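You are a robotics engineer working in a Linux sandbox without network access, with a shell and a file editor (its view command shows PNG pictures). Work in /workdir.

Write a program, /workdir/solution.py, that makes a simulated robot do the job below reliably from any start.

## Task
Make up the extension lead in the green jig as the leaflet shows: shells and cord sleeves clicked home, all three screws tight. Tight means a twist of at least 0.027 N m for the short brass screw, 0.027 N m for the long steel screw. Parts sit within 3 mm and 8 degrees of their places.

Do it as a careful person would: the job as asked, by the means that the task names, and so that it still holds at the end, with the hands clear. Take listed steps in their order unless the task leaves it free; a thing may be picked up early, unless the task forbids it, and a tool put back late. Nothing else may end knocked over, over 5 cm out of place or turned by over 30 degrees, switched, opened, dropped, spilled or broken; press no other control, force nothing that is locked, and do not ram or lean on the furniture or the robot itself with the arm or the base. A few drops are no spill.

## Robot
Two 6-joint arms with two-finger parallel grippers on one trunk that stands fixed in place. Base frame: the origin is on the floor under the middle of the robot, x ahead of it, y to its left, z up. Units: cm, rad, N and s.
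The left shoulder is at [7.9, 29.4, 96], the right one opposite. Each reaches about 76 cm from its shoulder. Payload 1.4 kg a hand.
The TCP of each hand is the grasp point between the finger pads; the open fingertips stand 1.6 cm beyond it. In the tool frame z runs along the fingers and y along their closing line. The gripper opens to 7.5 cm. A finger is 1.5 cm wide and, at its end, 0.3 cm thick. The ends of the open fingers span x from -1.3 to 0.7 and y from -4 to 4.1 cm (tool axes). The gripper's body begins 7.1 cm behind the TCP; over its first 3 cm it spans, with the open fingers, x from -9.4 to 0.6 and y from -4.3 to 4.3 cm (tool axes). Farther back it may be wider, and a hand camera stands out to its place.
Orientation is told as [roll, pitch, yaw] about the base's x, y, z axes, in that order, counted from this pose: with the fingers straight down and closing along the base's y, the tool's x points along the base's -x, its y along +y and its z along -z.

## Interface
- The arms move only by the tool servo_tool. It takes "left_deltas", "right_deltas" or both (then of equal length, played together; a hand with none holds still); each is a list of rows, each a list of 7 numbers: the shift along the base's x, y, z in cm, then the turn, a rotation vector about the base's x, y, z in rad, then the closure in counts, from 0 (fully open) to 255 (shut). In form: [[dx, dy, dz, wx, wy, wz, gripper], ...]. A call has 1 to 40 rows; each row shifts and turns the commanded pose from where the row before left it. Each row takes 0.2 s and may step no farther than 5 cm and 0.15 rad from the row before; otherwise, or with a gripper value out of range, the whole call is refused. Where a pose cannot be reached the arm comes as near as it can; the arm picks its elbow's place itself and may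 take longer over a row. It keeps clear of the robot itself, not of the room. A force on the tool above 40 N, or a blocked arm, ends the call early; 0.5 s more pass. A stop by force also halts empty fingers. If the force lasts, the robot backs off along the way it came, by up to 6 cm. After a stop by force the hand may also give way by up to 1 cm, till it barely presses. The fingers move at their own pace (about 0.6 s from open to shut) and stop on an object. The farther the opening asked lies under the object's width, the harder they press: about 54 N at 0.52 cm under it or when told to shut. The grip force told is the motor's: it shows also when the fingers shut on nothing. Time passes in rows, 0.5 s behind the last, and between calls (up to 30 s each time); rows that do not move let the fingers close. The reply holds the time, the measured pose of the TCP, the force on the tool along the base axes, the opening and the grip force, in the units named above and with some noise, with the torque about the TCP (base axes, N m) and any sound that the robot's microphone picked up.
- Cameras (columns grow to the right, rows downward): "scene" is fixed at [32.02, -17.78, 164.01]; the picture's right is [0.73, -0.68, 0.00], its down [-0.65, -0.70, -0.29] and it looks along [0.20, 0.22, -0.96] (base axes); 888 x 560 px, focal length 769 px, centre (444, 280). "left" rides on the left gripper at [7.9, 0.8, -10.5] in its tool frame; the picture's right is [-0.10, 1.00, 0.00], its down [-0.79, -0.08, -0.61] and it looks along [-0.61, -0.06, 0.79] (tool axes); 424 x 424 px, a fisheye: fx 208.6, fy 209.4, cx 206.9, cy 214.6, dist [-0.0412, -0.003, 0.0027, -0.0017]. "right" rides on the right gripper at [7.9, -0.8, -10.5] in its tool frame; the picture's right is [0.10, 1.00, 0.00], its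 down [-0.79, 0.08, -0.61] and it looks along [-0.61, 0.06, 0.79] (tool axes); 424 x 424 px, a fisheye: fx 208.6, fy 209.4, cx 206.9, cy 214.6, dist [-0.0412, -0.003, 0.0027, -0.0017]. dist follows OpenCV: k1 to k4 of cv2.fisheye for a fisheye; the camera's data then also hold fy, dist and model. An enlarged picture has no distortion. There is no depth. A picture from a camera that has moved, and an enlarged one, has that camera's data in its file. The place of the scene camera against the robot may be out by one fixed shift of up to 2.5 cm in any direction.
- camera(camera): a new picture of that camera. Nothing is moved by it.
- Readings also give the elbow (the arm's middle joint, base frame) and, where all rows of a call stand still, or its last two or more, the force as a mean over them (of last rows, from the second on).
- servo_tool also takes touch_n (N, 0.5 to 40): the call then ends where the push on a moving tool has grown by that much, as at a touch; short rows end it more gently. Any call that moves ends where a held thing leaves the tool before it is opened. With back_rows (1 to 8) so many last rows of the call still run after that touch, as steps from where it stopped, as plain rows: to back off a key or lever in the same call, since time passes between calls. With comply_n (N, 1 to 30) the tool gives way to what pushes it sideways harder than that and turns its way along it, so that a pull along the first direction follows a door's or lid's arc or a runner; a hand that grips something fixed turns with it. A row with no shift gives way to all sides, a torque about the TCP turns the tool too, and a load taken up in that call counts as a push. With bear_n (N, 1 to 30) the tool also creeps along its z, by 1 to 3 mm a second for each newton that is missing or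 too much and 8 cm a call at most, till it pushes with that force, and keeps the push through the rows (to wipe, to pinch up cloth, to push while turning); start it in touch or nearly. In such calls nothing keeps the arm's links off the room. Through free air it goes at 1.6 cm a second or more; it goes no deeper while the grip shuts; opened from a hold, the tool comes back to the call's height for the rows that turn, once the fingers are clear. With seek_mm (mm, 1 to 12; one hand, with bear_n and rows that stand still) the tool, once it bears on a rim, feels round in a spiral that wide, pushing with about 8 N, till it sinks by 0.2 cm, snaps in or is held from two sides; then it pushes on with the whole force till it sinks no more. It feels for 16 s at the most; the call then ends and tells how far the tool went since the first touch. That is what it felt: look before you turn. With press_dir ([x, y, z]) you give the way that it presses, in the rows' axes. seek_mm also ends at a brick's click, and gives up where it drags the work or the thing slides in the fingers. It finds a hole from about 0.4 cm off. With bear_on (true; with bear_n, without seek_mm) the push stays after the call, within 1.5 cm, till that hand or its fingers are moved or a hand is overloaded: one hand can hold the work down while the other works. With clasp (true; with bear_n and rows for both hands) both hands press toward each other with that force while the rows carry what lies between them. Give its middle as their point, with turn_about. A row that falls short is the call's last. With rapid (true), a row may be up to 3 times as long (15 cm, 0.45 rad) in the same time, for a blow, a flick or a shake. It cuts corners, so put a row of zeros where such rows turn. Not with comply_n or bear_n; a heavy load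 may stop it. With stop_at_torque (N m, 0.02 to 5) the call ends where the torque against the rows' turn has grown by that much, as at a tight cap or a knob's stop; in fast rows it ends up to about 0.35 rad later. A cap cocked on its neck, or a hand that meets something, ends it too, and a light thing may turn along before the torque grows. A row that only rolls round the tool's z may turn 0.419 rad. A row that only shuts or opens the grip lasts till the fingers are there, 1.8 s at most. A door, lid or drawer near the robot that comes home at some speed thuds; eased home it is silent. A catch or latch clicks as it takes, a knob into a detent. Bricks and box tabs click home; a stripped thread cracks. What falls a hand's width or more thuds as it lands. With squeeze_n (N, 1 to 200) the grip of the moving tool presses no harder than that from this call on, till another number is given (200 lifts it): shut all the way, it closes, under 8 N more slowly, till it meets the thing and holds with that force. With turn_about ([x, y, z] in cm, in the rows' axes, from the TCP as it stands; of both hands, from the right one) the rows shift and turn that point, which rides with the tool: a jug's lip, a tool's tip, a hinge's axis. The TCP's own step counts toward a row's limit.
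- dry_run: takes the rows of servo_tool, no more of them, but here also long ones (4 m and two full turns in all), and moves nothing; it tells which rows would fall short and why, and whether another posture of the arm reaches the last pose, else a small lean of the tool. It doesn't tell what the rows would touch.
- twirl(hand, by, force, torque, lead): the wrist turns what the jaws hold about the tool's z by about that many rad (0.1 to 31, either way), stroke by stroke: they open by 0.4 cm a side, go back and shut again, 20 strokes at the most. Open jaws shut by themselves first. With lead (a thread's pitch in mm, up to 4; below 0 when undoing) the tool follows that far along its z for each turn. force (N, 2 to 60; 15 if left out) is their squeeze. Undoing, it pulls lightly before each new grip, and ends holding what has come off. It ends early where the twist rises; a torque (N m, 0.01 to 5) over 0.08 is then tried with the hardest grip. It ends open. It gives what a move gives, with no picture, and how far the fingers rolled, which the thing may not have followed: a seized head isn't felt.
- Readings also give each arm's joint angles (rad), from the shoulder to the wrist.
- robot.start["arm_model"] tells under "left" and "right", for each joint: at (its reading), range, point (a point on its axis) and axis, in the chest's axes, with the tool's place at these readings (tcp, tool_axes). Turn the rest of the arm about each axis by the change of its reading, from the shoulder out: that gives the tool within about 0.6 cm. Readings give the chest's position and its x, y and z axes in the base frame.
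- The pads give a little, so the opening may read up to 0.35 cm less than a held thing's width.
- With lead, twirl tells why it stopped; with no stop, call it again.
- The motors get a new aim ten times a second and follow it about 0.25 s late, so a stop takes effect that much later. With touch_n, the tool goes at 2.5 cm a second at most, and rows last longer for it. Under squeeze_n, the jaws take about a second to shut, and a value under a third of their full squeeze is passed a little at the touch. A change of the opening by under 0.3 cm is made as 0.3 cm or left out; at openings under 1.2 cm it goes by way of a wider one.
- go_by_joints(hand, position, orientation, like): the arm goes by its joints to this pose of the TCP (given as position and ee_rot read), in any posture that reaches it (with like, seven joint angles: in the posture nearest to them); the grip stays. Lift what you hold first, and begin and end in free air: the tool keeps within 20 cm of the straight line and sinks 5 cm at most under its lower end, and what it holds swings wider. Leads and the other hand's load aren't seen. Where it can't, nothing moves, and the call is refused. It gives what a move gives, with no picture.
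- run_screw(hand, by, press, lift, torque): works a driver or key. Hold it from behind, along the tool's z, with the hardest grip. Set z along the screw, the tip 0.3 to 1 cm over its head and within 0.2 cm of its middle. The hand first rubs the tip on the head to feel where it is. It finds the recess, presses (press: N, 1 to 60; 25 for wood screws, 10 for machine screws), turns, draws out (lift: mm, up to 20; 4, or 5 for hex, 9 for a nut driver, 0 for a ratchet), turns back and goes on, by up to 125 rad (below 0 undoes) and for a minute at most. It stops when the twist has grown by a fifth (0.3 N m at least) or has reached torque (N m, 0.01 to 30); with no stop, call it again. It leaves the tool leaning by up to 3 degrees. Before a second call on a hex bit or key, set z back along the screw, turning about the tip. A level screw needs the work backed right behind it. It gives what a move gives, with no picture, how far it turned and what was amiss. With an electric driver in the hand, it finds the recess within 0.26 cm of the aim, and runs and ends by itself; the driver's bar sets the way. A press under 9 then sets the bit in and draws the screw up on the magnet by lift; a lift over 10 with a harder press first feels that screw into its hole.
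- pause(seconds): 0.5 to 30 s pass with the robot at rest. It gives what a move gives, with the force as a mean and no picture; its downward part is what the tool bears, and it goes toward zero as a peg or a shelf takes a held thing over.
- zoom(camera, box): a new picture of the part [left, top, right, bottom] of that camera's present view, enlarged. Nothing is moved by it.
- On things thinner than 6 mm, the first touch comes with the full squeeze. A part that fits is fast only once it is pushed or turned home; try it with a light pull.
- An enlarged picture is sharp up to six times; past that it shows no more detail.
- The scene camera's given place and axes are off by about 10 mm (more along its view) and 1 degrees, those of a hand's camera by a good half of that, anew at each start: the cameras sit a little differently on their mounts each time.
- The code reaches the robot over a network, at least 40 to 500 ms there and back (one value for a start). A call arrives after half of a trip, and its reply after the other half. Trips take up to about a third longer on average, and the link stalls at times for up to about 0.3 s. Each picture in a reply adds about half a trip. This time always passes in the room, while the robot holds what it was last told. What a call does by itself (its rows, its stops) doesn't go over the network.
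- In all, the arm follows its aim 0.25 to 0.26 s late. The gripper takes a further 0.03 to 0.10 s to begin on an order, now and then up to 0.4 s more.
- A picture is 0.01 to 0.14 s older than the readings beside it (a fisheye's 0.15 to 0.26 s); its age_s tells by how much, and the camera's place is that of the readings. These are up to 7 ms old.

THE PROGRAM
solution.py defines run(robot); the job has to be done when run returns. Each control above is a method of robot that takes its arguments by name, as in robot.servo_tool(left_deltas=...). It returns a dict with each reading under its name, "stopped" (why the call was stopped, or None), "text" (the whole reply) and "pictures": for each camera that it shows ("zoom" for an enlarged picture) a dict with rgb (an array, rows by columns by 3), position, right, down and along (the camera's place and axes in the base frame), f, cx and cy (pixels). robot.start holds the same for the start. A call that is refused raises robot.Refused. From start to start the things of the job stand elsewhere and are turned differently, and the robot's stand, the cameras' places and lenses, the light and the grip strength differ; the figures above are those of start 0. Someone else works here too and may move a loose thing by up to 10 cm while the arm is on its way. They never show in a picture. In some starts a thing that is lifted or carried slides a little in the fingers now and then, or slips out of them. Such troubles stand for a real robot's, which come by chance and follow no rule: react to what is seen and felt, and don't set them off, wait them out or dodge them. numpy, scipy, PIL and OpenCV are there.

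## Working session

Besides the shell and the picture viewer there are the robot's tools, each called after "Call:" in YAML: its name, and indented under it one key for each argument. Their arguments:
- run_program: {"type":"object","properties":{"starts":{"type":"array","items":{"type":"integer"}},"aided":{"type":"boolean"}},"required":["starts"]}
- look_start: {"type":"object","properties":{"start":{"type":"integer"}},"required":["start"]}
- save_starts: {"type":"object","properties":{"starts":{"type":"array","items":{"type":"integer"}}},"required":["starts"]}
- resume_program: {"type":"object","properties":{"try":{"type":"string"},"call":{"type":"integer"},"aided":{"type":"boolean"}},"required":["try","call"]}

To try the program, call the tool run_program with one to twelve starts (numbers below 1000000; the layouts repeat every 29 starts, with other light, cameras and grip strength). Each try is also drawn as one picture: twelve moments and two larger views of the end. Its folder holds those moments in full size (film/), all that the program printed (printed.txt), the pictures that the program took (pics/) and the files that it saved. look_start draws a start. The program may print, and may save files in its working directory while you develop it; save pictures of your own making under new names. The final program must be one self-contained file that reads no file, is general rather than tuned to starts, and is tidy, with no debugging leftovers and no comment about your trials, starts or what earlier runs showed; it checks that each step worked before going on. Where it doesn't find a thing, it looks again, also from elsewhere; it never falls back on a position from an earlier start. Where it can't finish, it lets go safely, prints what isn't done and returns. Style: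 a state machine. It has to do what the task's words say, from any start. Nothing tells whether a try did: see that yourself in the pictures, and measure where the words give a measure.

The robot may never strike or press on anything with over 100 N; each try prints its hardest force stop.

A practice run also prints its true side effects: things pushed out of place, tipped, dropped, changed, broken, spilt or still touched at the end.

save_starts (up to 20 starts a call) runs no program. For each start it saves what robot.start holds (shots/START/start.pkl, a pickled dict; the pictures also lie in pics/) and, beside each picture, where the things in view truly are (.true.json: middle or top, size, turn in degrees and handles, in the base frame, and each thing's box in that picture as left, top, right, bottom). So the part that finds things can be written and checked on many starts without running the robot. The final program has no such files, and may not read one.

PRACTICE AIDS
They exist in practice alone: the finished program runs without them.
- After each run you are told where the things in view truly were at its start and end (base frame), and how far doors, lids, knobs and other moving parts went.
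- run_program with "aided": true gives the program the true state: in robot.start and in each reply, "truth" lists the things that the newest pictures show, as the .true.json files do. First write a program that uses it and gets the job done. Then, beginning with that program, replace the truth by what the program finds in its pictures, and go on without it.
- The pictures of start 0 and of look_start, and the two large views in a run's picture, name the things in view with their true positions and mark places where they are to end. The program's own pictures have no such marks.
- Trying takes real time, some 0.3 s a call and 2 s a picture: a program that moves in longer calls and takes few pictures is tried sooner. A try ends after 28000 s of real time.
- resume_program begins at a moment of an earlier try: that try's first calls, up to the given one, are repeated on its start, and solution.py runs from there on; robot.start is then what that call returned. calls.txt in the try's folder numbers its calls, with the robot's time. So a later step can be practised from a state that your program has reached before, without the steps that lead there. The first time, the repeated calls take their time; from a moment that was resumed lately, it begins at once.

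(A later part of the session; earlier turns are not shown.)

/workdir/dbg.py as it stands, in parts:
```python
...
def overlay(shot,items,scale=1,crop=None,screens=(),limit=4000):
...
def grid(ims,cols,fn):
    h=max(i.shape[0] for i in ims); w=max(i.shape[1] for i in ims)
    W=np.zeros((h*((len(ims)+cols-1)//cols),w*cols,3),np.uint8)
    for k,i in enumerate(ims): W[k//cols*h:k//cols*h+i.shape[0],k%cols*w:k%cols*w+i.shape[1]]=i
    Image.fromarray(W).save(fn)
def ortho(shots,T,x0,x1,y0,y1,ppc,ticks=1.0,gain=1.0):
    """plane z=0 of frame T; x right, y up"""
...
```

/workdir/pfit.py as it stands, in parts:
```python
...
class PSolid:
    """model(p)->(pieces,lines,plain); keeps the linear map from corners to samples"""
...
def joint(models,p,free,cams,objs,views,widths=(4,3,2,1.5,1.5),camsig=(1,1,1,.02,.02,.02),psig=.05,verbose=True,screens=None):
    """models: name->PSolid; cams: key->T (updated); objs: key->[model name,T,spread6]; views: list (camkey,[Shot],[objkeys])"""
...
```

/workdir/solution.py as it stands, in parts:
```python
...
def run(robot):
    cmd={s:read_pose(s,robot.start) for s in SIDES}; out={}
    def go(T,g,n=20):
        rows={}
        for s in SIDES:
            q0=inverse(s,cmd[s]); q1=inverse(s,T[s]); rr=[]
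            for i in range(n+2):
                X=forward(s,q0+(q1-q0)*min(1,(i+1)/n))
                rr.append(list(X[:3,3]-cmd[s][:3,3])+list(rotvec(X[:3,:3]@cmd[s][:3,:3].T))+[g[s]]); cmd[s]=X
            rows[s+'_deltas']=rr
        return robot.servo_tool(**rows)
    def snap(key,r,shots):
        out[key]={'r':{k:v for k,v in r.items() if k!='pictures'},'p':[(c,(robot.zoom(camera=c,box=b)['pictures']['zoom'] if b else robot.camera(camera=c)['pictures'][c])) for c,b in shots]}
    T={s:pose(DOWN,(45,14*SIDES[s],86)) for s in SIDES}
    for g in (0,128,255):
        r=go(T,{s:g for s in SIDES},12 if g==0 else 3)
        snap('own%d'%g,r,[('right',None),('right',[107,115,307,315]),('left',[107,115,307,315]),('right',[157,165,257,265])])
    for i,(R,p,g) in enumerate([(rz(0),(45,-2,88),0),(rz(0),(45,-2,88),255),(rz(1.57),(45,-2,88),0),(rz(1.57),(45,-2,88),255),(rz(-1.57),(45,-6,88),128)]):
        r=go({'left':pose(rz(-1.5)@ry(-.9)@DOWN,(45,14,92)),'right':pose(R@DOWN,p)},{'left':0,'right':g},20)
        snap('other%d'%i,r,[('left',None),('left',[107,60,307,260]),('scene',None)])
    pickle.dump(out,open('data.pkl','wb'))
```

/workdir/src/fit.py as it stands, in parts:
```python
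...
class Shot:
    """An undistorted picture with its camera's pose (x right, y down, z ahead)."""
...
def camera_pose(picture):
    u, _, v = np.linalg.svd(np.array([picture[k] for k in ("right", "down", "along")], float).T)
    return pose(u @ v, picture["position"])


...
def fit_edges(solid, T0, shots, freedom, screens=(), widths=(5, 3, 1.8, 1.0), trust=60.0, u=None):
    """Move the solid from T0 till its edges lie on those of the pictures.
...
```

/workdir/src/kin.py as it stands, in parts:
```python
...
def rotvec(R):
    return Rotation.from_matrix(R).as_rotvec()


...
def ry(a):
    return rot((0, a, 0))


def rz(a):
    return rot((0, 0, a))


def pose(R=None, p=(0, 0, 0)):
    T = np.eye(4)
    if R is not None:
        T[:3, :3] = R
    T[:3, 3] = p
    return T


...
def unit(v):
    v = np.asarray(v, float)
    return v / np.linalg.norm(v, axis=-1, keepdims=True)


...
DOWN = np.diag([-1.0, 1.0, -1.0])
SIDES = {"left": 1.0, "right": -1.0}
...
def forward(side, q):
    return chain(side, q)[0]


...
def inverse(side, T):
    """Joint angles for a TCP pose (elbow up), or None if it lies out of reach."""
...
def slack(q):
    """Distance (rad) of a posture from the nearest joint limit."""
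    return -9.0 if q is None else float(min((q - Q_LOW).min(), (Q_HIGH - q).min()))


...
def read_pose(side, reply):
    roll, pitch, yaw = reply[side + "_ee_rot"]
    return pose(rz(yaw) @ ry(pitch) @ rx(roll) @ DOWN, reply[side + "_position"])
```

Call:
run_program:
  starts: [4]
  aided: true

```text
start 4: the program crashed; ended at 12 s after 15 calls; force stops 0; side effects: none; picture: runs/010_start4/film.png
truly, at the start (base frame, cm): brass prong middle [31.4, 4.7, 72.2], turned -56.0 degrees; brass contact rail middle [36.9, 6.6, 73.5], turned -91.0 degrees; brass prong middle [31.4, -9.3, 72.3], turned -33.0 degrees; brass contact rail middle [37.6, 17.2, 72.2], turned 166.0 degrees; white lower shell middle [50.8, -5.5, 74.0], turned -90.0 degrees; cream lower shell middle [51.0, 3.5, 74.0], turned -90.0 degrees; white upper shell middle [44.6, -5.5, 74.0], turned -90.0 degrees; cream upper shell middle [43.5, 2.9, 73.6], turned -52.0 degrees; white cord sleeve middle [47.0, -31.1, 74.0], turned -90.0 degrees; black cord sleeve middle [41.2, -31.6, 74.0], turned -90.0 degrees; long steel screw middle [34.4, 10.7, 73.2], turned -153.0 degrees; green jig middle [43.8, -17.0, 74.4], turned -90.0 degrees; lead work board middle [43.8, -20.0, 74.6], turned -90.0 degrees; yellow flat screwdriver middle [50.1, 11.8, 79.7], turned -90.0 degrees; extension lead leaflet middle [66.2, -21.4, 84.4], turned -88.0 degrees; short grey cord middle [43.8, -44.6, 73.3]
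truly, at the end (base frame, cm): brass prong middle [31.4, 4.7, 72.2], turned -56.0 degrees; brass contact rail middle [36.9, 6.6, 73.5], turned -91.0 degrees; brass prong middle [31.4, -9.3, 72.3], turned -33.0 degrees; brass contact rail middle [37.6, 17.2, 72.2], turned 166.0 degrees; white lower shell middle [50.8, -5.5, 74.0], turned -90.0 degrees; cream lower shell middle [51.0, 3.5, 74.0], turned -90.0 degrees; white upper shell middle [44.6, -5.5, 74.0], turned -90.0 degrees; cream upper shell middle [43.5, 2.9, 73.6], turned -52.0 degrees; white cord sleeve middle [47.0, -31.1, 74.0], turned -90.0 degrees; black cord sleeve middle [41.2, -31.6, 74.0], turned -90.0 degrees; short brass screw middle [40.0, 9.6, 73.2], turned 115.0 degrees; long steel screw middle [34.4, 10.7, 73.2], turned -153.0 degrees; long steel screw middle [43.8, 27.5, 72.2], turned 104.0 degrees; yellow flat screwdriver middle [50.1, 11.8, 79.7], turned -90.0 degrees; green jig middle [43.8, -17.0, 74.4], turned -90.0 degrees; lead work board middle [43.8, -20.0, 74.6], turned -90.0 degrees
Traceback (most recent call last):
  File "solution.py", line 22, in run
    r=go({'left':pose(rz(-1.5)@ry(-.9)@DOWN,(45,14,92)),'right':pose(R@DOWN,p)},{'left':0,'right':g},20)
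  File "solution.py", line 11, in go
    X=forward(s,q0+(q1-q0)*min(1,(i+1)/n))
                    ~~^~~
TypeError: unsupported operand type(s) for -: 'NoneType' and 'float'
```

```bash
cd /workdir; sed -i 's/(45,-2,88)/(41,-8,88)/g; s/(45,-6,88)/(41,-12,88)/; s/(45,14,92)/(41,9,92)/' solution.py; python3 -c "
import sys; sys.path.insert(0,'src')
from kin import *
print(inverse('left',pose(rz(-1.5)@ry(-.9)@DOWN,(41,9,92))))
for a in (0,1.57,-1.57): print(inverse('right',pose(rz(a)@DOWN,(41,-8,88))))"
```

```text
[-0.30342489  0.27661875  1.89444722  0.53885324 -0.81702776 -1.0073287 ]
[ 0.50925089  0.75561001  1.18177726  1.20420538 -0.         -0.50925089]
[ 0.64619018  0.69811304  1.27969489  1.16378472 -0.          0.92380982]
[ 0.46589056  0.51222793  1.57898242  1.05038231 -0.         -2.03589056]
```

Call:
run_program:
  starts: [4]
  aided: true

```text
start 4: the program crashed; ended at 39 s after 32 calls; force stops 0; side effects: none; picture: runs/011_start4/film.png
truly, at the start (base frame, cm): brass prong middle [31.4, 4.7, 72.2], turned -56.0 degrees; brass contact rail middle [36.9, 6.6, 73.5], turned -91.0 degrees; brass prong middle [31.4, -9.3, 72.3], turned -33.0 degrees; brass contact rail middle [37.6, 17.2, 72.2], turned 166.0 degrees; white lower shell middle [50.8, -5.5, 74.0], turned -90.0 degrees; cream lower shell middle [51.0, 3.5, 74.0], turned -90.0 degrees; white upper shell middle [44.6, -5.5, 74.0], turned -90.0 degrees; cream upper shell middle [43.5, 2.9, 73.6], turned -52.0 degrees; white cord sleeve middle [47.0, -31.1, 74.0], turned -90.0 degrees; black cord sleeve middle [41.2, -31.6, 74.0], turned -90.0 degrees; long steel screw middle [34.4, 10.7, 73.2], turned -153.0 degrees; green jig middle [43.8, -17.0,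 74.4], turned -90.0 degrees; lead work board middle [43.8, -20.0, 74.6], turned -90.0 degrees; yellow flat screwdriver middle [50.1, 11.8, 79.7], turned -90.0 degrees; extension lead leaflet middle [66.2, -21.4, 84.4], turned -88.0 degrees; short grey cord middle [43.8, -44.6, 73.3]
truly, at the end (base frame, cm): brass prong middle [31.4, 4.7, 72.2], turned -56.0 degrees; brass contact rail middle [36.9, 6.6, 73.5], turned -91.0 degrees; brass prong middle [31.4, -9.3, 72.3], turned -33.0 degrees; brass contact rail middle [37.6, 17.2, 72.2], turned 166.0 degrees; white lower shell middle [50.8, -5.5, 74.0], turned -90.0 degrees; cream lower shell middle [51.0, 3.5, 74.0], turned -90.0 degrees; white upper shell middle [44.6, -5.5, 74.0], turned -90.0 degrees; cream upper shell middle [43.5, 2.9, 73.6], turned -52.0 degrees; white cord sleeve middle [47.0, -31.1, 74.0], turned -90.0 degrees; black cord sleeve middle [41.2, -31.6, 74.0], turned -90.0 degrees; short brass screw middle [40.0, 9.6, 73.2], turned 115.0 degrees; long steel screw middle [34.4, 10.7, 73.2], turned -153.0 degrees; yellow flat screwdriver middle [50.1, 11.8, 79.7], turned -90.0 degrees; green jig middle [43.8, -17.0, 74.4], turned -90.0 degrees; lead work board middle [43.8, -20.0, 74.6], turned -90.0 degrees; orange tester screwdriver middle [58.0, 15.1, 72.6], turned -12.0 degrees
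Traceback (most recent call last):
  File "solution.py", line 22, in run
    r=go({'left':pose(rz(-1.5)@ry(-.9)@DOWN,(41,9,92)),'right':pose(R@DOWN,p)},{'left':0,'right':g},20)
  File "solution.py", line 14, in go
    return robot.servo_tool(**rows)
           ~~~~~~~~~~~~~~~~^^^^^^^^
Refused: row 1 steps farther than a row can; nothing moved
```

```bash
cd /workdir; cat > v6.py <<'E'
from dbg import *
d=pickle.load(open('runs/011_start4/data.pkl','rb'))
grid([d['own%d'%g]['p'][i][1]['rgb'] for g,i in((0,0),(0,1),(128,1),(255,1),(255,3),(128,2))]+[d['other%d'%i]['p'][0][1]['rgb'] for i in (0,2)],4,'pics/a.png')
grid([d['other%d'%i]['p'][1][1]['rgb'] for i in range(5)]+[d['other2']['p'][2][1]['rgb'][:424,150:574]],3,'pics/b.png')
for k in d: print(k,d[k]['r']['right_grip_width'],d[k]['p'][1][1]['f'])
E
python3 v6.py
```

```text
Traceback (most recent call last):
  File "/workdir/v6.py", line 2, in <module>
    d=pickle.load(open('runs/011_start4/data.pkl','rb'))
                  ~~~~^^^^^^^^^^^^^^^^^^^^^^^^^^^^^^^^^
FileNotFoundError: [Errno 2] No such file or directory: 'runs/011_start4/data.pkl'
```

View /workdir/pics/a.png

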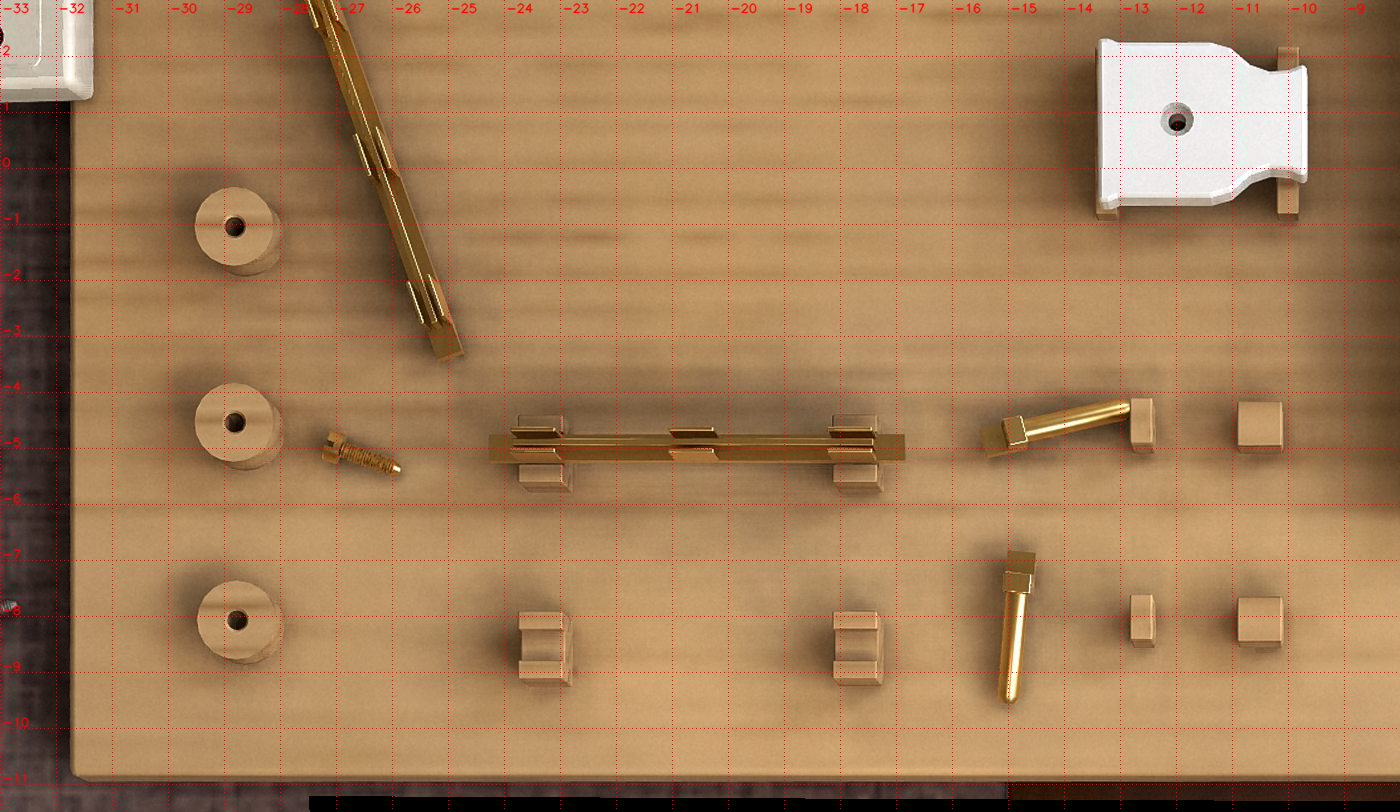

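View /workdir/pics/b.png

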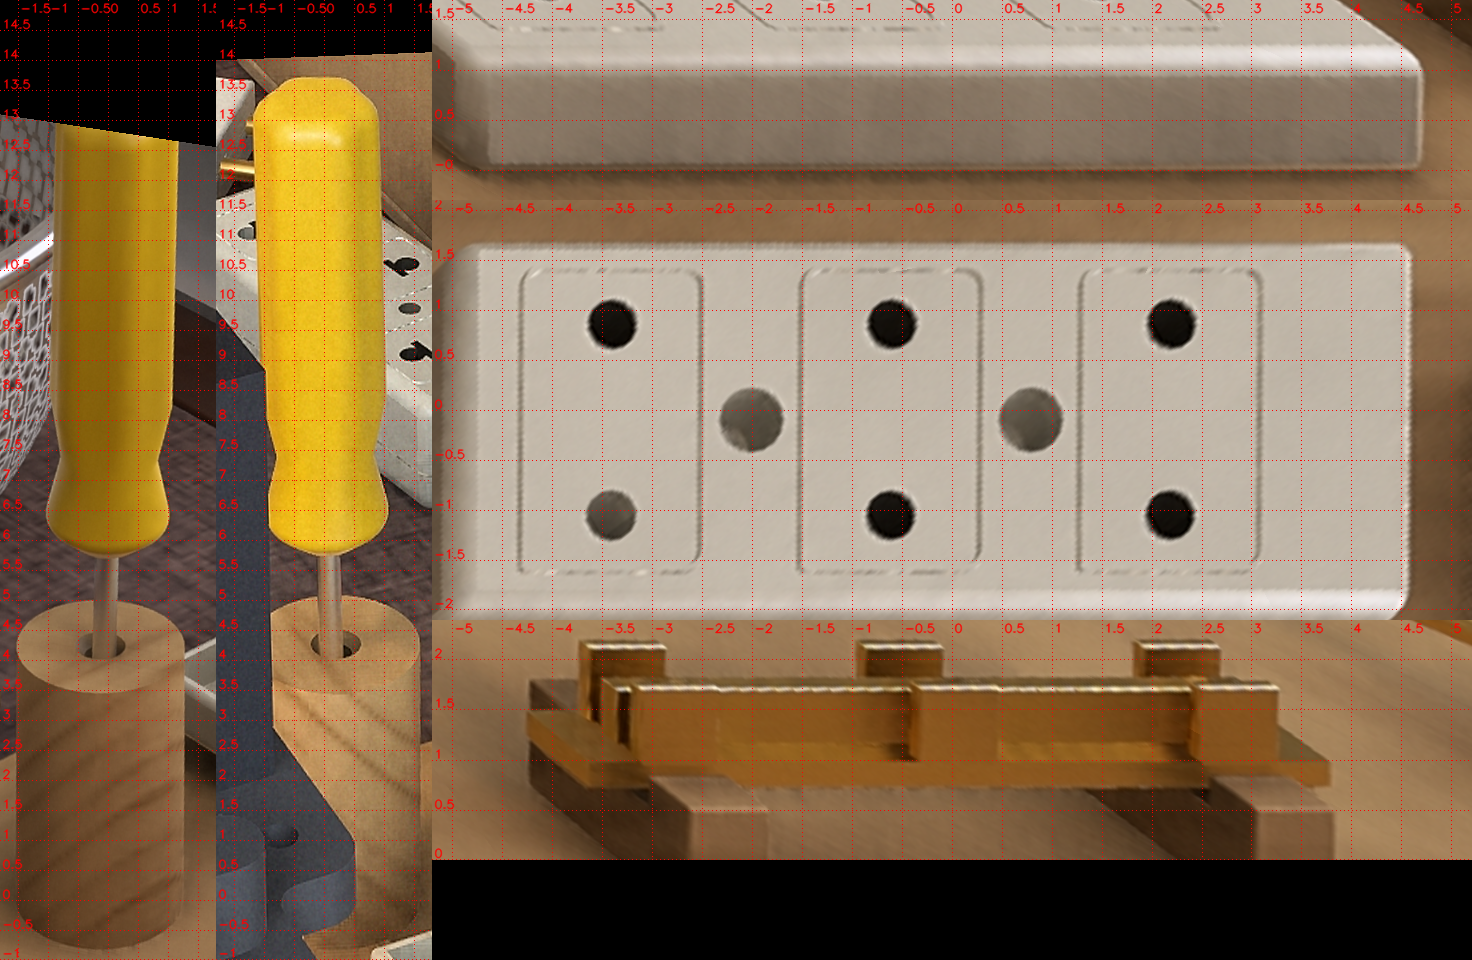

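```bash
cd /workdir; ls runs/011_start4/pics | grep png | tr '\n' ' '; cat runs/011_start4/pics/004_*.json | head -c 700; cat >> dbg.py <<'E'
import json,glob
def load_pic(fn):
    d=json.load(open(fn[:-4]+'.json')); d['rgb']=np.array(Image.open(fn).convert('RGB'))
    return d
E
python3 - <<'E'
from dbg import *
F=sorted(glob.glob('runs/011_start4/pics/*.png'))[3:]
I=[load_pic(f)['rgb'] for f in F]
grid([I[i] for i in (0,1,5,9,11,6)],3,'pics/a.png')
grid([I[i] for i in (12,13,16,18,19,22)],3,'pics/b.png')
E
```

```text
000_left.png 000_right.png 000_scene.png 002_right.png 003_zoom.png 004_zoom.png 005_zoom.png 008_right.png 009_zoom.png 010_zoom.png 011_zoom.png 013_right.png 014_zoom.png 015_zoom.png 016_zoom.png 019_left.png 020_zoom.png 021_scene.png 024_left.png 025_zoom.png 026_scene.png 029_left.png 030_zoom.png 031_scene.png 034_left.png 035_zoom.png 036_scene.png {"position": [36.92, 14.79, 96.63], "right": [0.0968, 0.9954, 0.0026], "down": [0.7859, -0.078, 0.6135], "along": [0.6108, -0.0573, -0.7897], "f": 361.9, "cx": 211.6, "cy": 210.8, "age_s": 0.175}
```

View /workdir/pics/a.png

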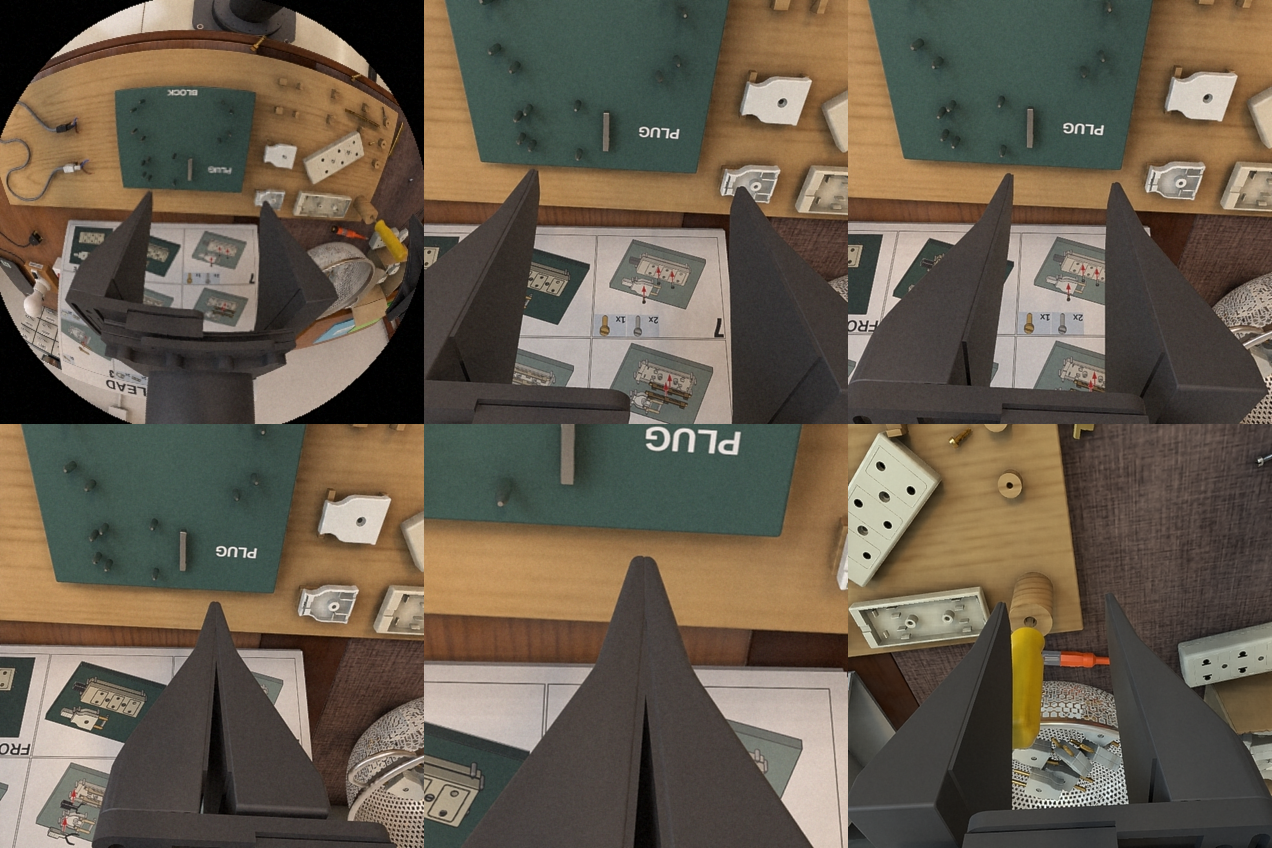

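View /workdir/pics/b.png

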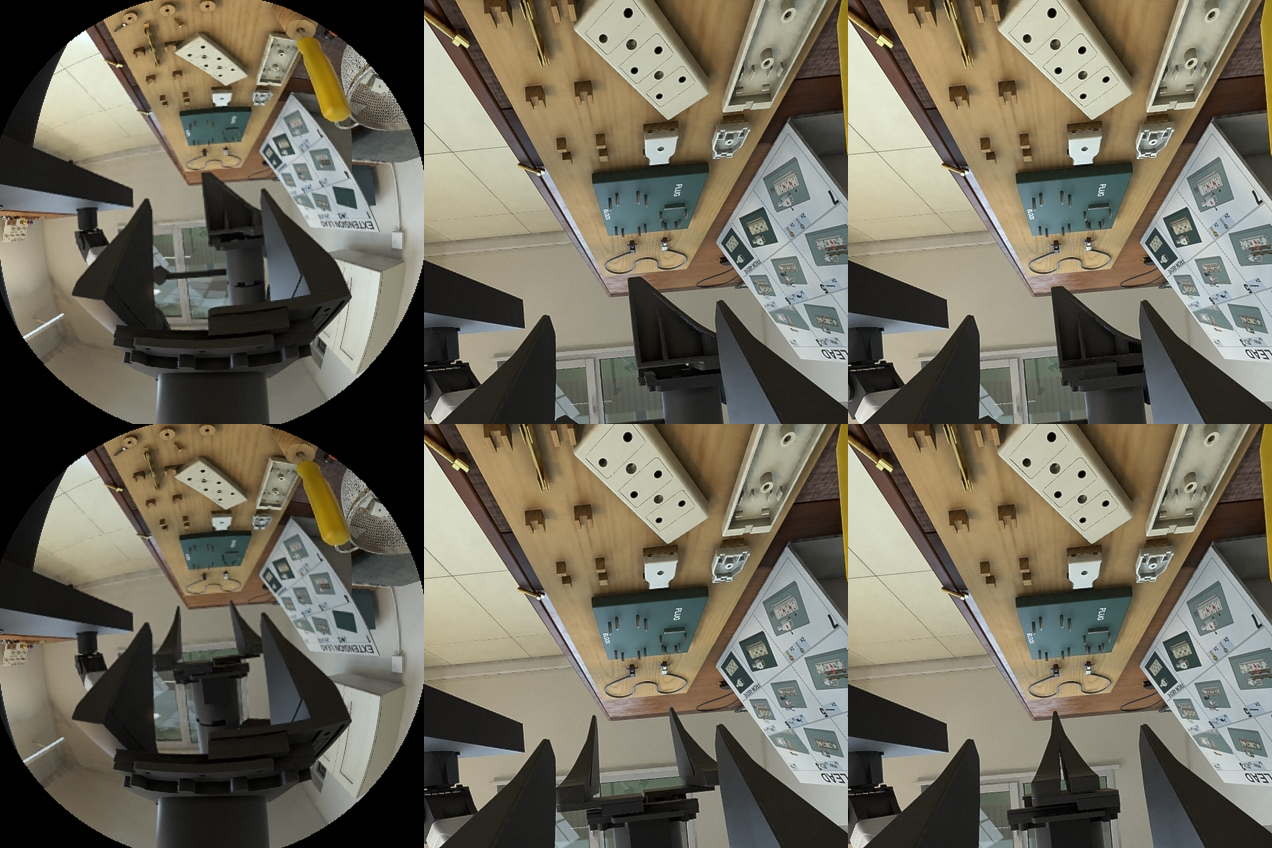

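```bash
cd /workdir; cat > solution.py <<'E'
import sys; sys.path.insert(0,'/workdir/src')
from kin import *
import pickle
def run(robot):
    cmd={s:read_pose(s,robot.start) for s in SIDES}; out={}
    def go(T,g,n=20):
        rows={}
        for s in SIDES:
            q0=inverse(s,cmd[s]); q1=inverse(s,T[s]); rr=[]
            for i in range(n+2):
                X=forward(s,q0+(q1-q0)*min(1,(i+1)/n))
                rr.append(list(X[:3,3]-cmd[s][:3,3])+list(rotvec(X[:3,:3]@cmd[s][:3,:3].T))+[g]); cmd[s]=X
            rows[s+'_deltas']=rr
        return robot.servo_tool(**rows)
    p=robot.start['pictures']['scene']; P=np.array([44,-22,84.]); e=unit(P-p['position'])
    z=unit(np.array([0,0,-1.])-e*(-e[2])); h=np.cross(e,z)
    def proj(x):
        d=x-p['position']; z=d@p['along']
        return p['f']*(d@p['right'])/z+p['cx'],p['f']*(d@p['down'])/z+p['cy']
    for key,R,g in [('side',np.c_[h,e,z],255),('edge0',np.c_[e,-h,z],255),('edge1',np.c_[e,-h,z],128),('inner',np.c_[h,e,z]@rz(.5),0)]:
        if slack(inverse('right',pose(R,P)))<0: R=R@rz(np.pi)
        print(key,np.linalg.det(R),inverse('right',pose(R,P)))
        r=go({'left':pose(DOWN,(30,25,95)),'right':pose(R,P)},g,36)
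        pics=[]
        for c,k in ((P-z*2,1),(P-z*8-R[:,0]*2,2.5)):
            u,v=proj(c); u=int(np.clip(u,74*k,888-74*k)); v=int(np.clip(v,47*k,560-47*k)); pics.append(robot.zoom(camera='scene',box=[int(u-74*k),int(v-46*k),int(u+74*k),int(v+47*k)])['pictures']['zoom'])
        out[key]=({k:v for k,v in r.items() if k!='pictures'},pics)
        pickle.dump(out,open('data.pkl','wb'))
E
```

```text
(no output)
```

Call:
run_program:
  starts: [4]
  aided: true

```text
start 4: the program ran to its end; ended at 37 s after 12 calls; force stops 0; side effects: none; picture: runs/012_start4/film.png
truly, at the start (base frame, cm): brass prong middle [31.4, 4.7, 72.2], turned -56.0 degrees; brass contact rail middle [36.9, 6.6, 73.5], turned -91.0 degrees; brass prong middle [31.4, -9.3, 72.3], turned -33.0 degrees; brass contact rail middle [37.6, 17.2, 72.2], turned 166.0 degrees; white lower shell middle [50.8, -5.5, 74.0], turned -90.0 degrees; cream lower shell middle [51.0, 3.5, 74.0], turned -90.0 degrees; white upper shell middle [44.6, -5.5, 74.0], turned -90.0 degrees; cream upper shell middle [43.5, 2.9, 73.6], turned -52.0 degrees; white cord sleeve middle [47.0, -31.1, 74.0], turned -90.0 degrees; black cord sleeve middle [41.2, -31.6, 74.0], turned -90.0 degrees; long steel screw middle [34.4, 10.7, 73.2], turned -153.0 degrees; green jig middle [43.8, -17.0, 74.4], turned -90.0 degrees; lead work board middle [43.8, -20.0, 74.6], turned -90.0 degrees; yellow flat screwdriver middle [50.1, 11.8, 79.7], turned -90.0 degrees; extension lead leaflet middle [66.2, -21.4, 84.4], turned -88.0 degrees; short grey cord middle [43.8, -44.6, 73.3]
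truly, at the end (base frame, cm): brass prong middle [31.4, 4.7, 72.2], turned -56.0 degrees; brass contact rail middle [36.9, 6.6, 73.5], turned -91.0 degrees; brass prong middle [31.4, -9.3, 72.3], turned -33.0 degrees; brass contact rail middle [37.6, 17.2, 72.2], turned 166.0 degrees; white lower shell middle [50.8, -5.5, 74.0], turned -90.0 degrees; cream lower shell middle [51.0, 3.5, 74.0], turned -90.0 degrees; white upper shell middle [44.6, -5.5, 74.0], turned -90.0 degrees; cream upper shell middle [43.5, 2.9, 73.6], turned -52.0 degrees; white cord sleeve middle [47.0, -31.1, 74.0], turned -90.0 degrees; black cord sleeve middle [41.2, -31.6, 74.0], turned -90.0 degrees; short brass screw middle [40.0, 9.6, 73.2], turned 115.0 degrees; long steel screw middle [34.4, 10.7, 73.2], turned -153.0 degrees; green jig middle [43.8, -17.0, 74.4], turned -90.0 degrees; lead work board middle [43.8, -20.0, 74.6], turned -90.0 degrees; extension lead leaflet middle [66.2, -21.4, 84.4], turned -88.0 degrees; short grey cord middle [43.8, -44.6, 73.3]
side 1.0 [ 0.41302106  0.79967361  1.36592772  1.37318515 -0.2620274   2.12399215]
edge0 0.9999999999999999 [ 0.38388253  1.0940532   0.89441678  1.54293707 -0.27320065  0.58110053]
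edge1 0.9999999999999999 [ 0.38388253  1.0940532   0.89441678  1.54293707 -0.27320065  0.58110053]
inner 1.0 [ 0.23967754  0.94102454  1.06210532  1.48670736 -0.32530669 -1.34894929]
```

```bash
cd /workdir; cat > v6.py <<'E'
from dbg import *
d=pickle.load(open('runs/012_start4/data.pkl','rb'))
cams,p,_=pickle.load(open('fit5.pkl','rb')); C=pose(rz(-np.pi/2),(43.8,-17,73))@cams[4]
def VZ(y): return pose(np.array([[1,0,0],[0,0,-1],[0,1,0.]]),(0,y,0))
def VY(x): return pose(np.array([[0,0,1],[1,0,0],[0,1,0.]]),(x,0,0))
a=[];b=[]
for k,V in (('side',VZ(0)),('edge0',VY(0)),('edge1',VY(0)),('inner',VZ(3.75))):
    r,pics=d[k]; T=read_pose('right',r); S=[Shot(x,C) for x in pics]; print(r['right_grip_width'])
    f=lambda im:(255*(im/255.)**.55).astype(np.uint8)
    if k!='edge0': a.append(f(ortho(S[:1],T@V,-5 if k in('side','inner') else -3,1.6 if k in('side','inner') else 3.6,-4.2,2.8,80,.5)))
    if k in('side','edge0'): b.append(f(ortho(S[1:],T@V,-12,12,-19,3,30,2)))
grid(a,3,'pics/a.png');grid(b,2,'pics/b.png')
E
python3 v6.py
```

```text
0.0
0.0
3.7
7.5
```

View /workdir/pics/a.png

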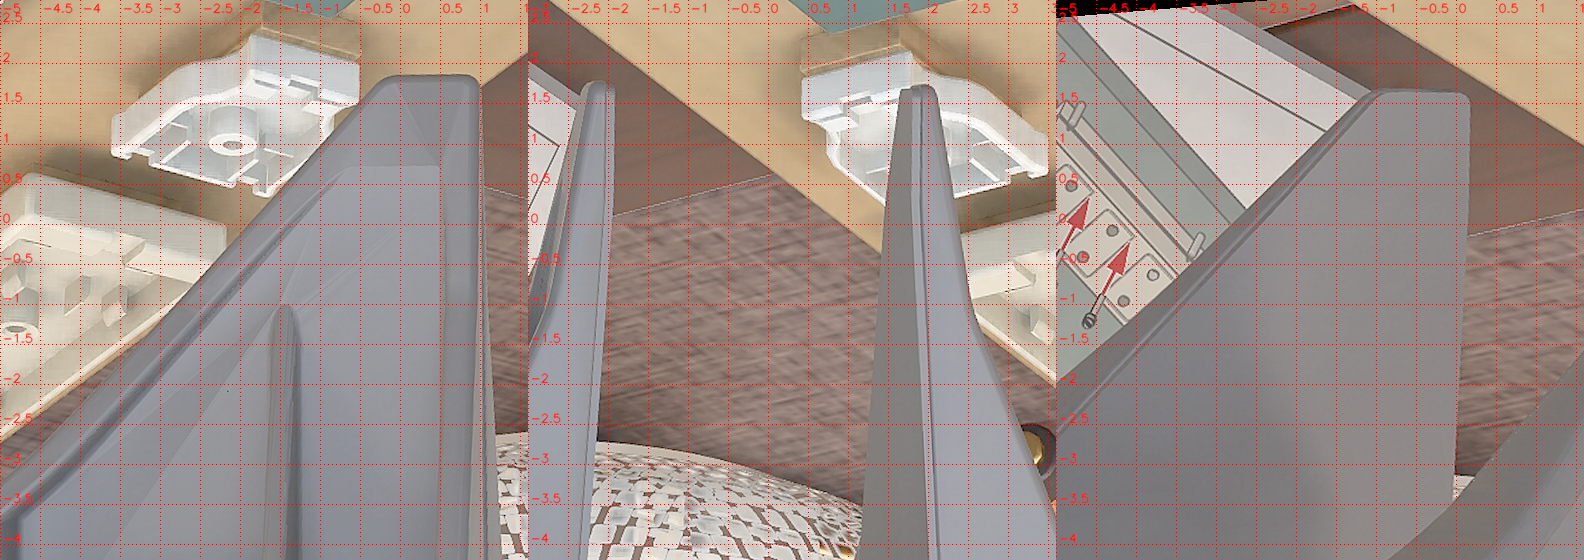

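View /workdir/pics/b.png

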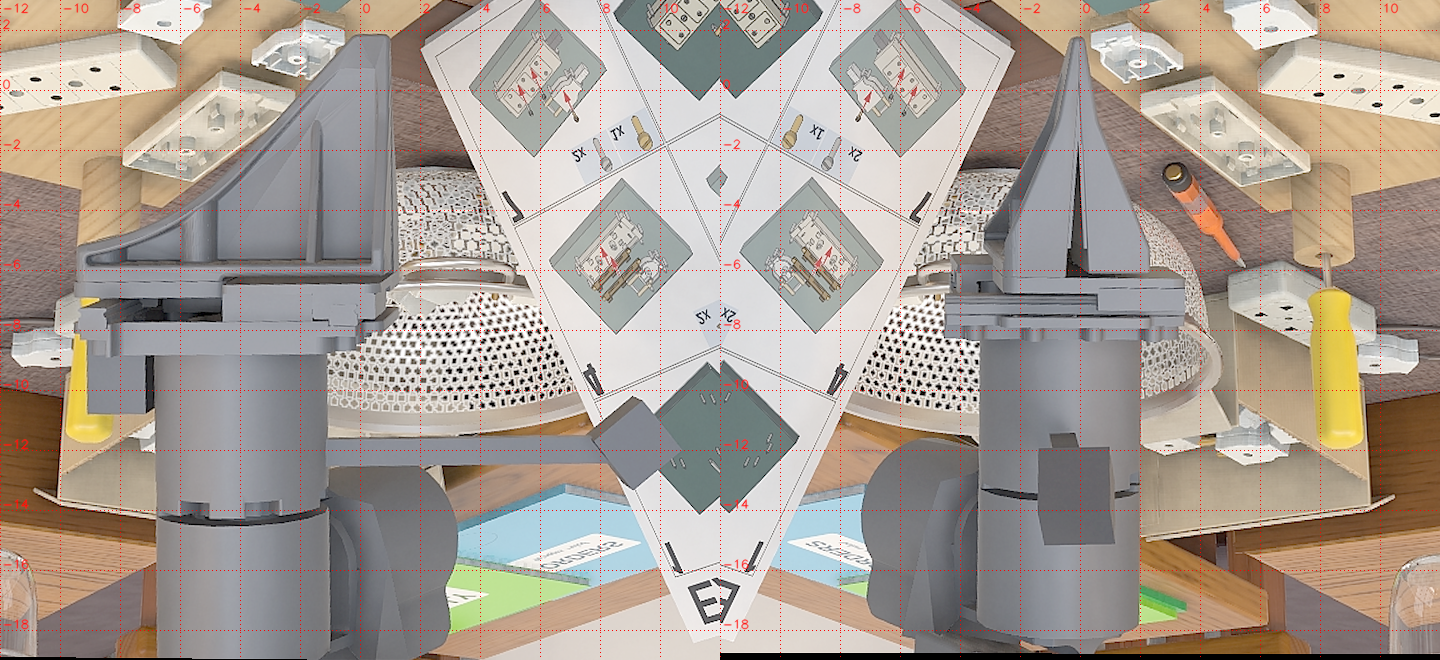

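```bash
cd /workdir; cat > hm.py <<'E'
from pfit import *
def finger(p):
    def sec(z,xb,yi,yo,yb): return [(.7,yi+p['k'],z),(.7-p['k'],yi,z),(.7,yo-p['k'],z),(.7-p['k'],yo,z),(xb,yi,z),(xb,yb,z)]
    def yi(z): return p['i0']+p['i1']*(1.6-z)
    t=[(.7-p['tr'],yi(1.6)+p['k']*.5,1.6),(.7-p['tr'],p['o0']-p['k'],1.6),(p['x0'],yi(1.6)+p['k']*.5,1.6),(p['x0'],p['o0']-p['k'],1.6)]
    z0=1.6-p['tz']; s=p['sl']
    a=sec(z0,p['x0']-p['tz']*s-.03,yi(z0),p['o0'],p['o0']); b=sec(p['z1'],p['x0']-.03-(1.6-p['z1'])*s,yi(p['z1']),p['o1'],p['o1']*.9); c=sec(p['z2'],p['x2'],yi(p['z2']),p['o2'],p['o2']*.8)
    d=sec(-4.6,p['x3'],yi(-4.6),p['o3'],p['o3']*.8)
    return [np.array(t+a+b),np.array(b+c),np.array(c+d)],[],[]
def pair(w):
    def m(p):
        P,_,_=finger(p); return [(q+(0,w/2,0))*(1,s,1) for q in P for s in(1,-1)],[],[]
    return m
p=dict(k=.05,i0=-.1,i1=.04,tr=.12,tz=.13,x0=-.35,sl=.92,o0=.22,z1=-1.2,o1=.7,z2=-3.,x2=-4.7,o2=1.4,x3=-6.9,o3=2.1)
def mount(side):
    s=SIDES[side]; return camera_pose(dict(position=(7.9,.8*s,-10.5),right=(-.1*s,1,0),down=(-.79,-.08*s,-.61),along=(-.61,-.06*s,.79)))
if __name__=='__main__':
    F=sorted(glob.glob('runs/011_start4/pics/*.png'))[3:]; I=[Shot(load_pic(f)) for f in F]
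    W={0:7.5,1:7.5*127/255,2:0.}
    M={k:PSolid(pair(w),p,.1) for k,w in W.items()}
    cams={s:mount(s) for s in SIDES}; objs={k:[k,np.eye(4),np.zeros(6)] for k in W}
    views=[('right',[I[4*k+1],I[4*k+3]],[k]) for k in W]+[('left',[I[4*k+2]],[k]) for k in W]
    for s in SIDES:
        sh=I[5 if s=='right' else 6]; sh.T=cams[s]; r=[]
        for a in(-1,0,1):
          for b in (-1,0,1): r.append(fit_edges(M[1].solid,np.eye(4),[sh],[(sh.T,[.3,.3,.3,.007,.007,.007])],widths=(8,5,3,2),u=np.array([a,b,0,0,0,0.])))
        T,sc=max(r,key=lambda x:x[1]); cams[s]=inv(T)@cams[s]; print(sc)
    d=pickle.load(open('runs/012_start4/data.pkl','rb'))
    c5,_,_=pickle.load(open('fit5.pkl','rb')); C=pose(rz(-np.pi/2),(43.8,-17,73))@c5[4]
    for key,k in(('side',2),('edge0',2),('edge1',1),('inner',0)):
        r,pics=d[key]; T=read_pose('right',r); sh=Shot(pics[0],inv(T)@C); r=[]
        for a in(-2,-1,0,1,2):
          for b in (-1,0,1): r.append(fit_edges(M[k].solid,np.eye(4),[sh],[(np.eye(4),[.3,.3,.3,.03,.03,.03])],widths=(10,8,5,3,2),u=np.array([a*(key in('side','inner')),a*(key[0]=='e'),b,0,0,0.])))
        T,sc=max(r,key=lambda x:x[1]); print(key,sc,T[:3,3]); cams[key]=sh.T; objs[key]=[k,T,np.array([.1,.1,.1,.02,.02,.02])]; views.append((key,[sh],[key]))
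    joint(M,p,[k for k in p if k!='k'],cams,objs,views,widths=(5,4,3,2,1.5,1.2),psig=.05,camsig=(.1,.1,.1,.002,.002,.002))
    for s in SIDES: print(s,cams[s][:3,3],np.degrees(rotvec(cams[s][:3,:3]@mount(s)[:3,:3].T)))
    ims=[]
    for ck,shots,(ok,) in views:
        sh=shots[-1]; sh.T=cams[ck]; im=overlay(sh,[(M[objs[ok][0]].solid,objs[ok][1])]); im=(255*(im/255.)**.6).astype(np.uint8)
        ims.append(im if im.shape[1]==424 else im[100:524,232:656])
    grid([ims[i] for i in (1,2,4,3,6,7,8,9)],4,'pics/a.png')
    pickle.dump(p,open('finger.pkl','wb'))
E
python3 hm.py | sed 's/np.float64//g'
```

```text
0.27384910770698917
0.3183040814249827
side 0.609394174789885 [0.32  0.262 0.264]
edge0 0.5309577549991716 [-0.333 -0.112  0.202]
edge1 0.4627017982714636 [-0.341 -0.124  0.318]
inner 0.4272090486809464 [-0.302  0.134  0.123]
i0=-0.095(4) i1=0.032(1) tr=0.161(24) tz=0.169(20) x0=-0.466(13) sl=0.914(5) o0=0.188(6) z1=-1.157(24) o1=0.649(8) z2=-3.006(28) x2=-4.682(29) o2=1.426(13) x3=-6.894(20) o3=2.100(5)
{0: (0.25), 1: (0.31), 2: (0.37), 'side': (0.56), 'edge0': (0.44), 'edge1': (0.29), 'inner': (0.4)}
left [  8.093   0.745 -10.957] [-1.014 -0.592 -0.462]
right [ 7.732 -0.745 -9.507] [ 0.147 -0.433  0.437]
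```

View /workdir/pics/a.png

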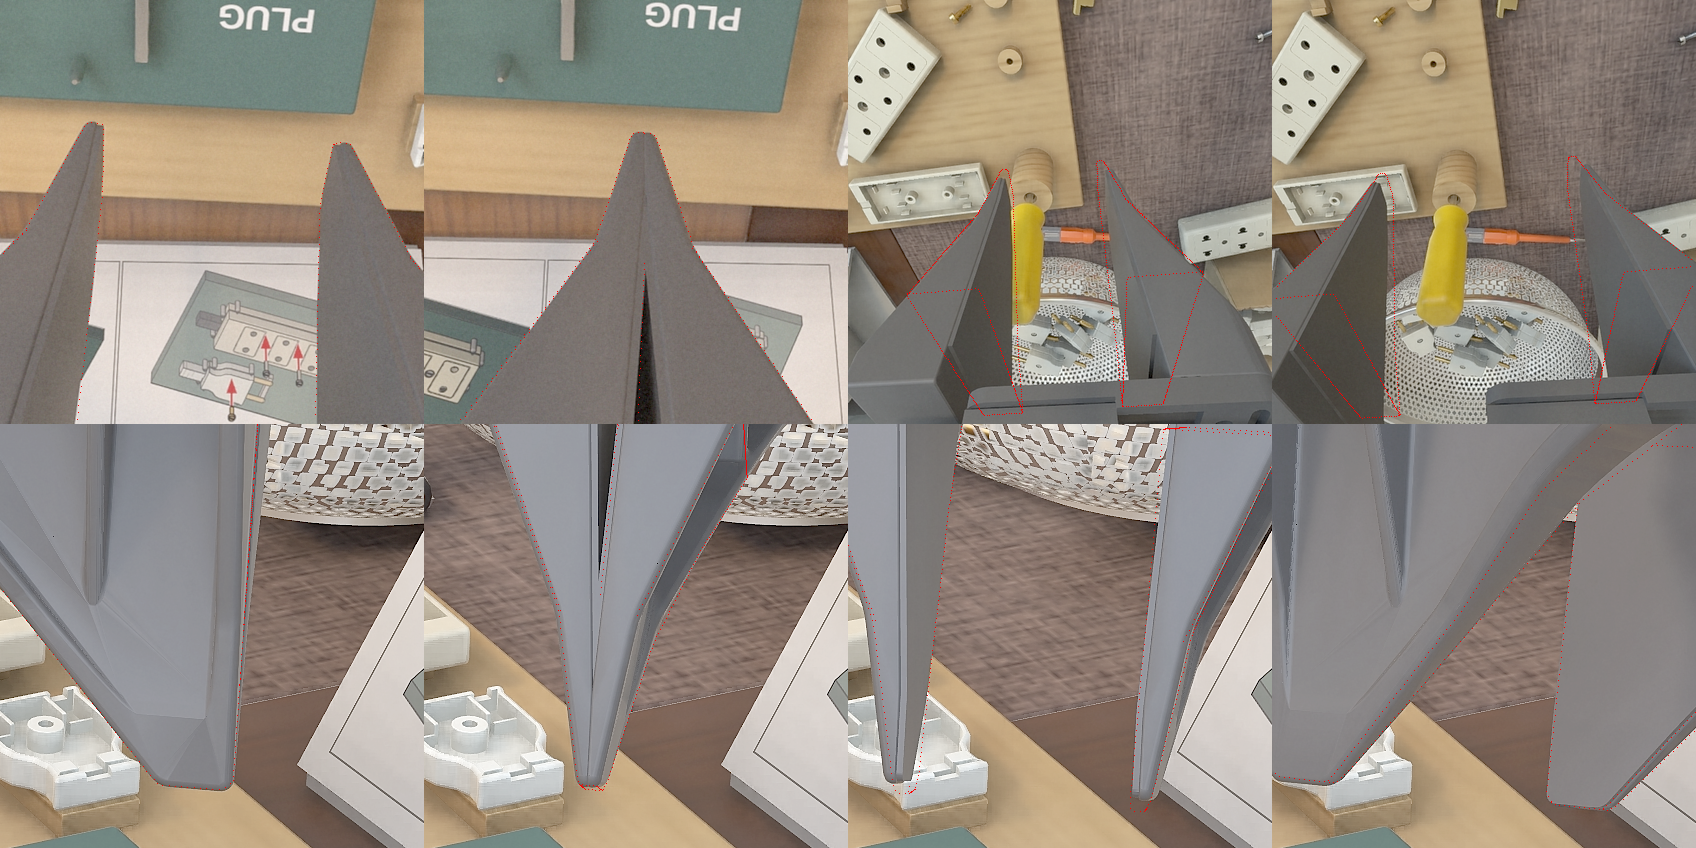

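```bash
cd /workdir; python3 - <<'E'
s=open('hm.py').read()
s=s.replace("(q+(0,w/2,0))","(q+(0,p['w%d'%w]/2,0))").replace("M={k:PSolid(pair(w),p,.1) for k,w in W.items()}","M={k:PSolid(pair(k),p,.1) for k,w in W.items()}")
s=s.replace("def mount(side)","p.update(pickle.load(open('finger.pkl','rb')));p.update(i0=0,o0=.283,o1=.745,o2=1.52,o3=2.2,w0=7.5,w1=3.75,w2=-.2)\ndef mount(side)")
s=s.replace("for a in(-1,0,1):\n          for b in (-1,0,1): r.append(fit_edges(M[1].solid,np.eye(4),[sh],[(sh.T,[.3,.3,.3,.007,.007,.007])],widths=(8,5,3,2),u=np.array([a,b,0,0,0,0.])))","for a in(-1,0,1):\n          for b in (-2,-1,0,1,2):\n           for c in (-2,0,2): r.append(fit_edges(M[1].solid,np.eye(4),[sh],[(sh.T,[.4,.4,.4,.007,.007,.007])],widths=(8,5,3,2,1.5),u=np.array([a,b,c,0,0,0.]),trust=300))")
s=s.replace("if k!='k'","if k not in('k','i0')").replace("pickle.dump(p,open('finger.pkl'","pickle.dump(p,open('finger2.pkl'")
open('hm.py','w').write(s)
E
python3 hm.py | sed 's/np.float64//g'
```

```text
0.3754494421881904
0.42193826360261416
side 0.5888379849438093 [ 0.248 -0.031  0.146]
edge0 0.6875287393974554 [-0.282 -0.059  0.189]
edge1 0.5745677264308574 [ 0.627 -0.154 -0.064]
inner 0.4586737564055897 [-0.111  0.403  0.032]
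i1=0.046(1) tr=0.169(30) tz=0.137(15) x0=-0.446(12) sl=0.933(6) o0=0.327(7) z1=-1.158(24) o1=0.790(9) z2=-3.096(23) x2=-4.676(27) o2=1.595(12) x3=-6.849(19) o3=2.228(7) w0=7.523(13) w1=3.678(8) w2=-0.274(9)
{0: (0.41), 1: (0.45), 2: (0.47), 'side': (0.54), 'edge0': (0.61), 'edge1': (0.4), 'inner': (0.42)}
left [  7.686   0.89  -10.015] [ 0.093  0.335 -0.13 ]
right [ 8.07  -0.809 -9.97 ] [ 0.058 -0.469  0.337]
```

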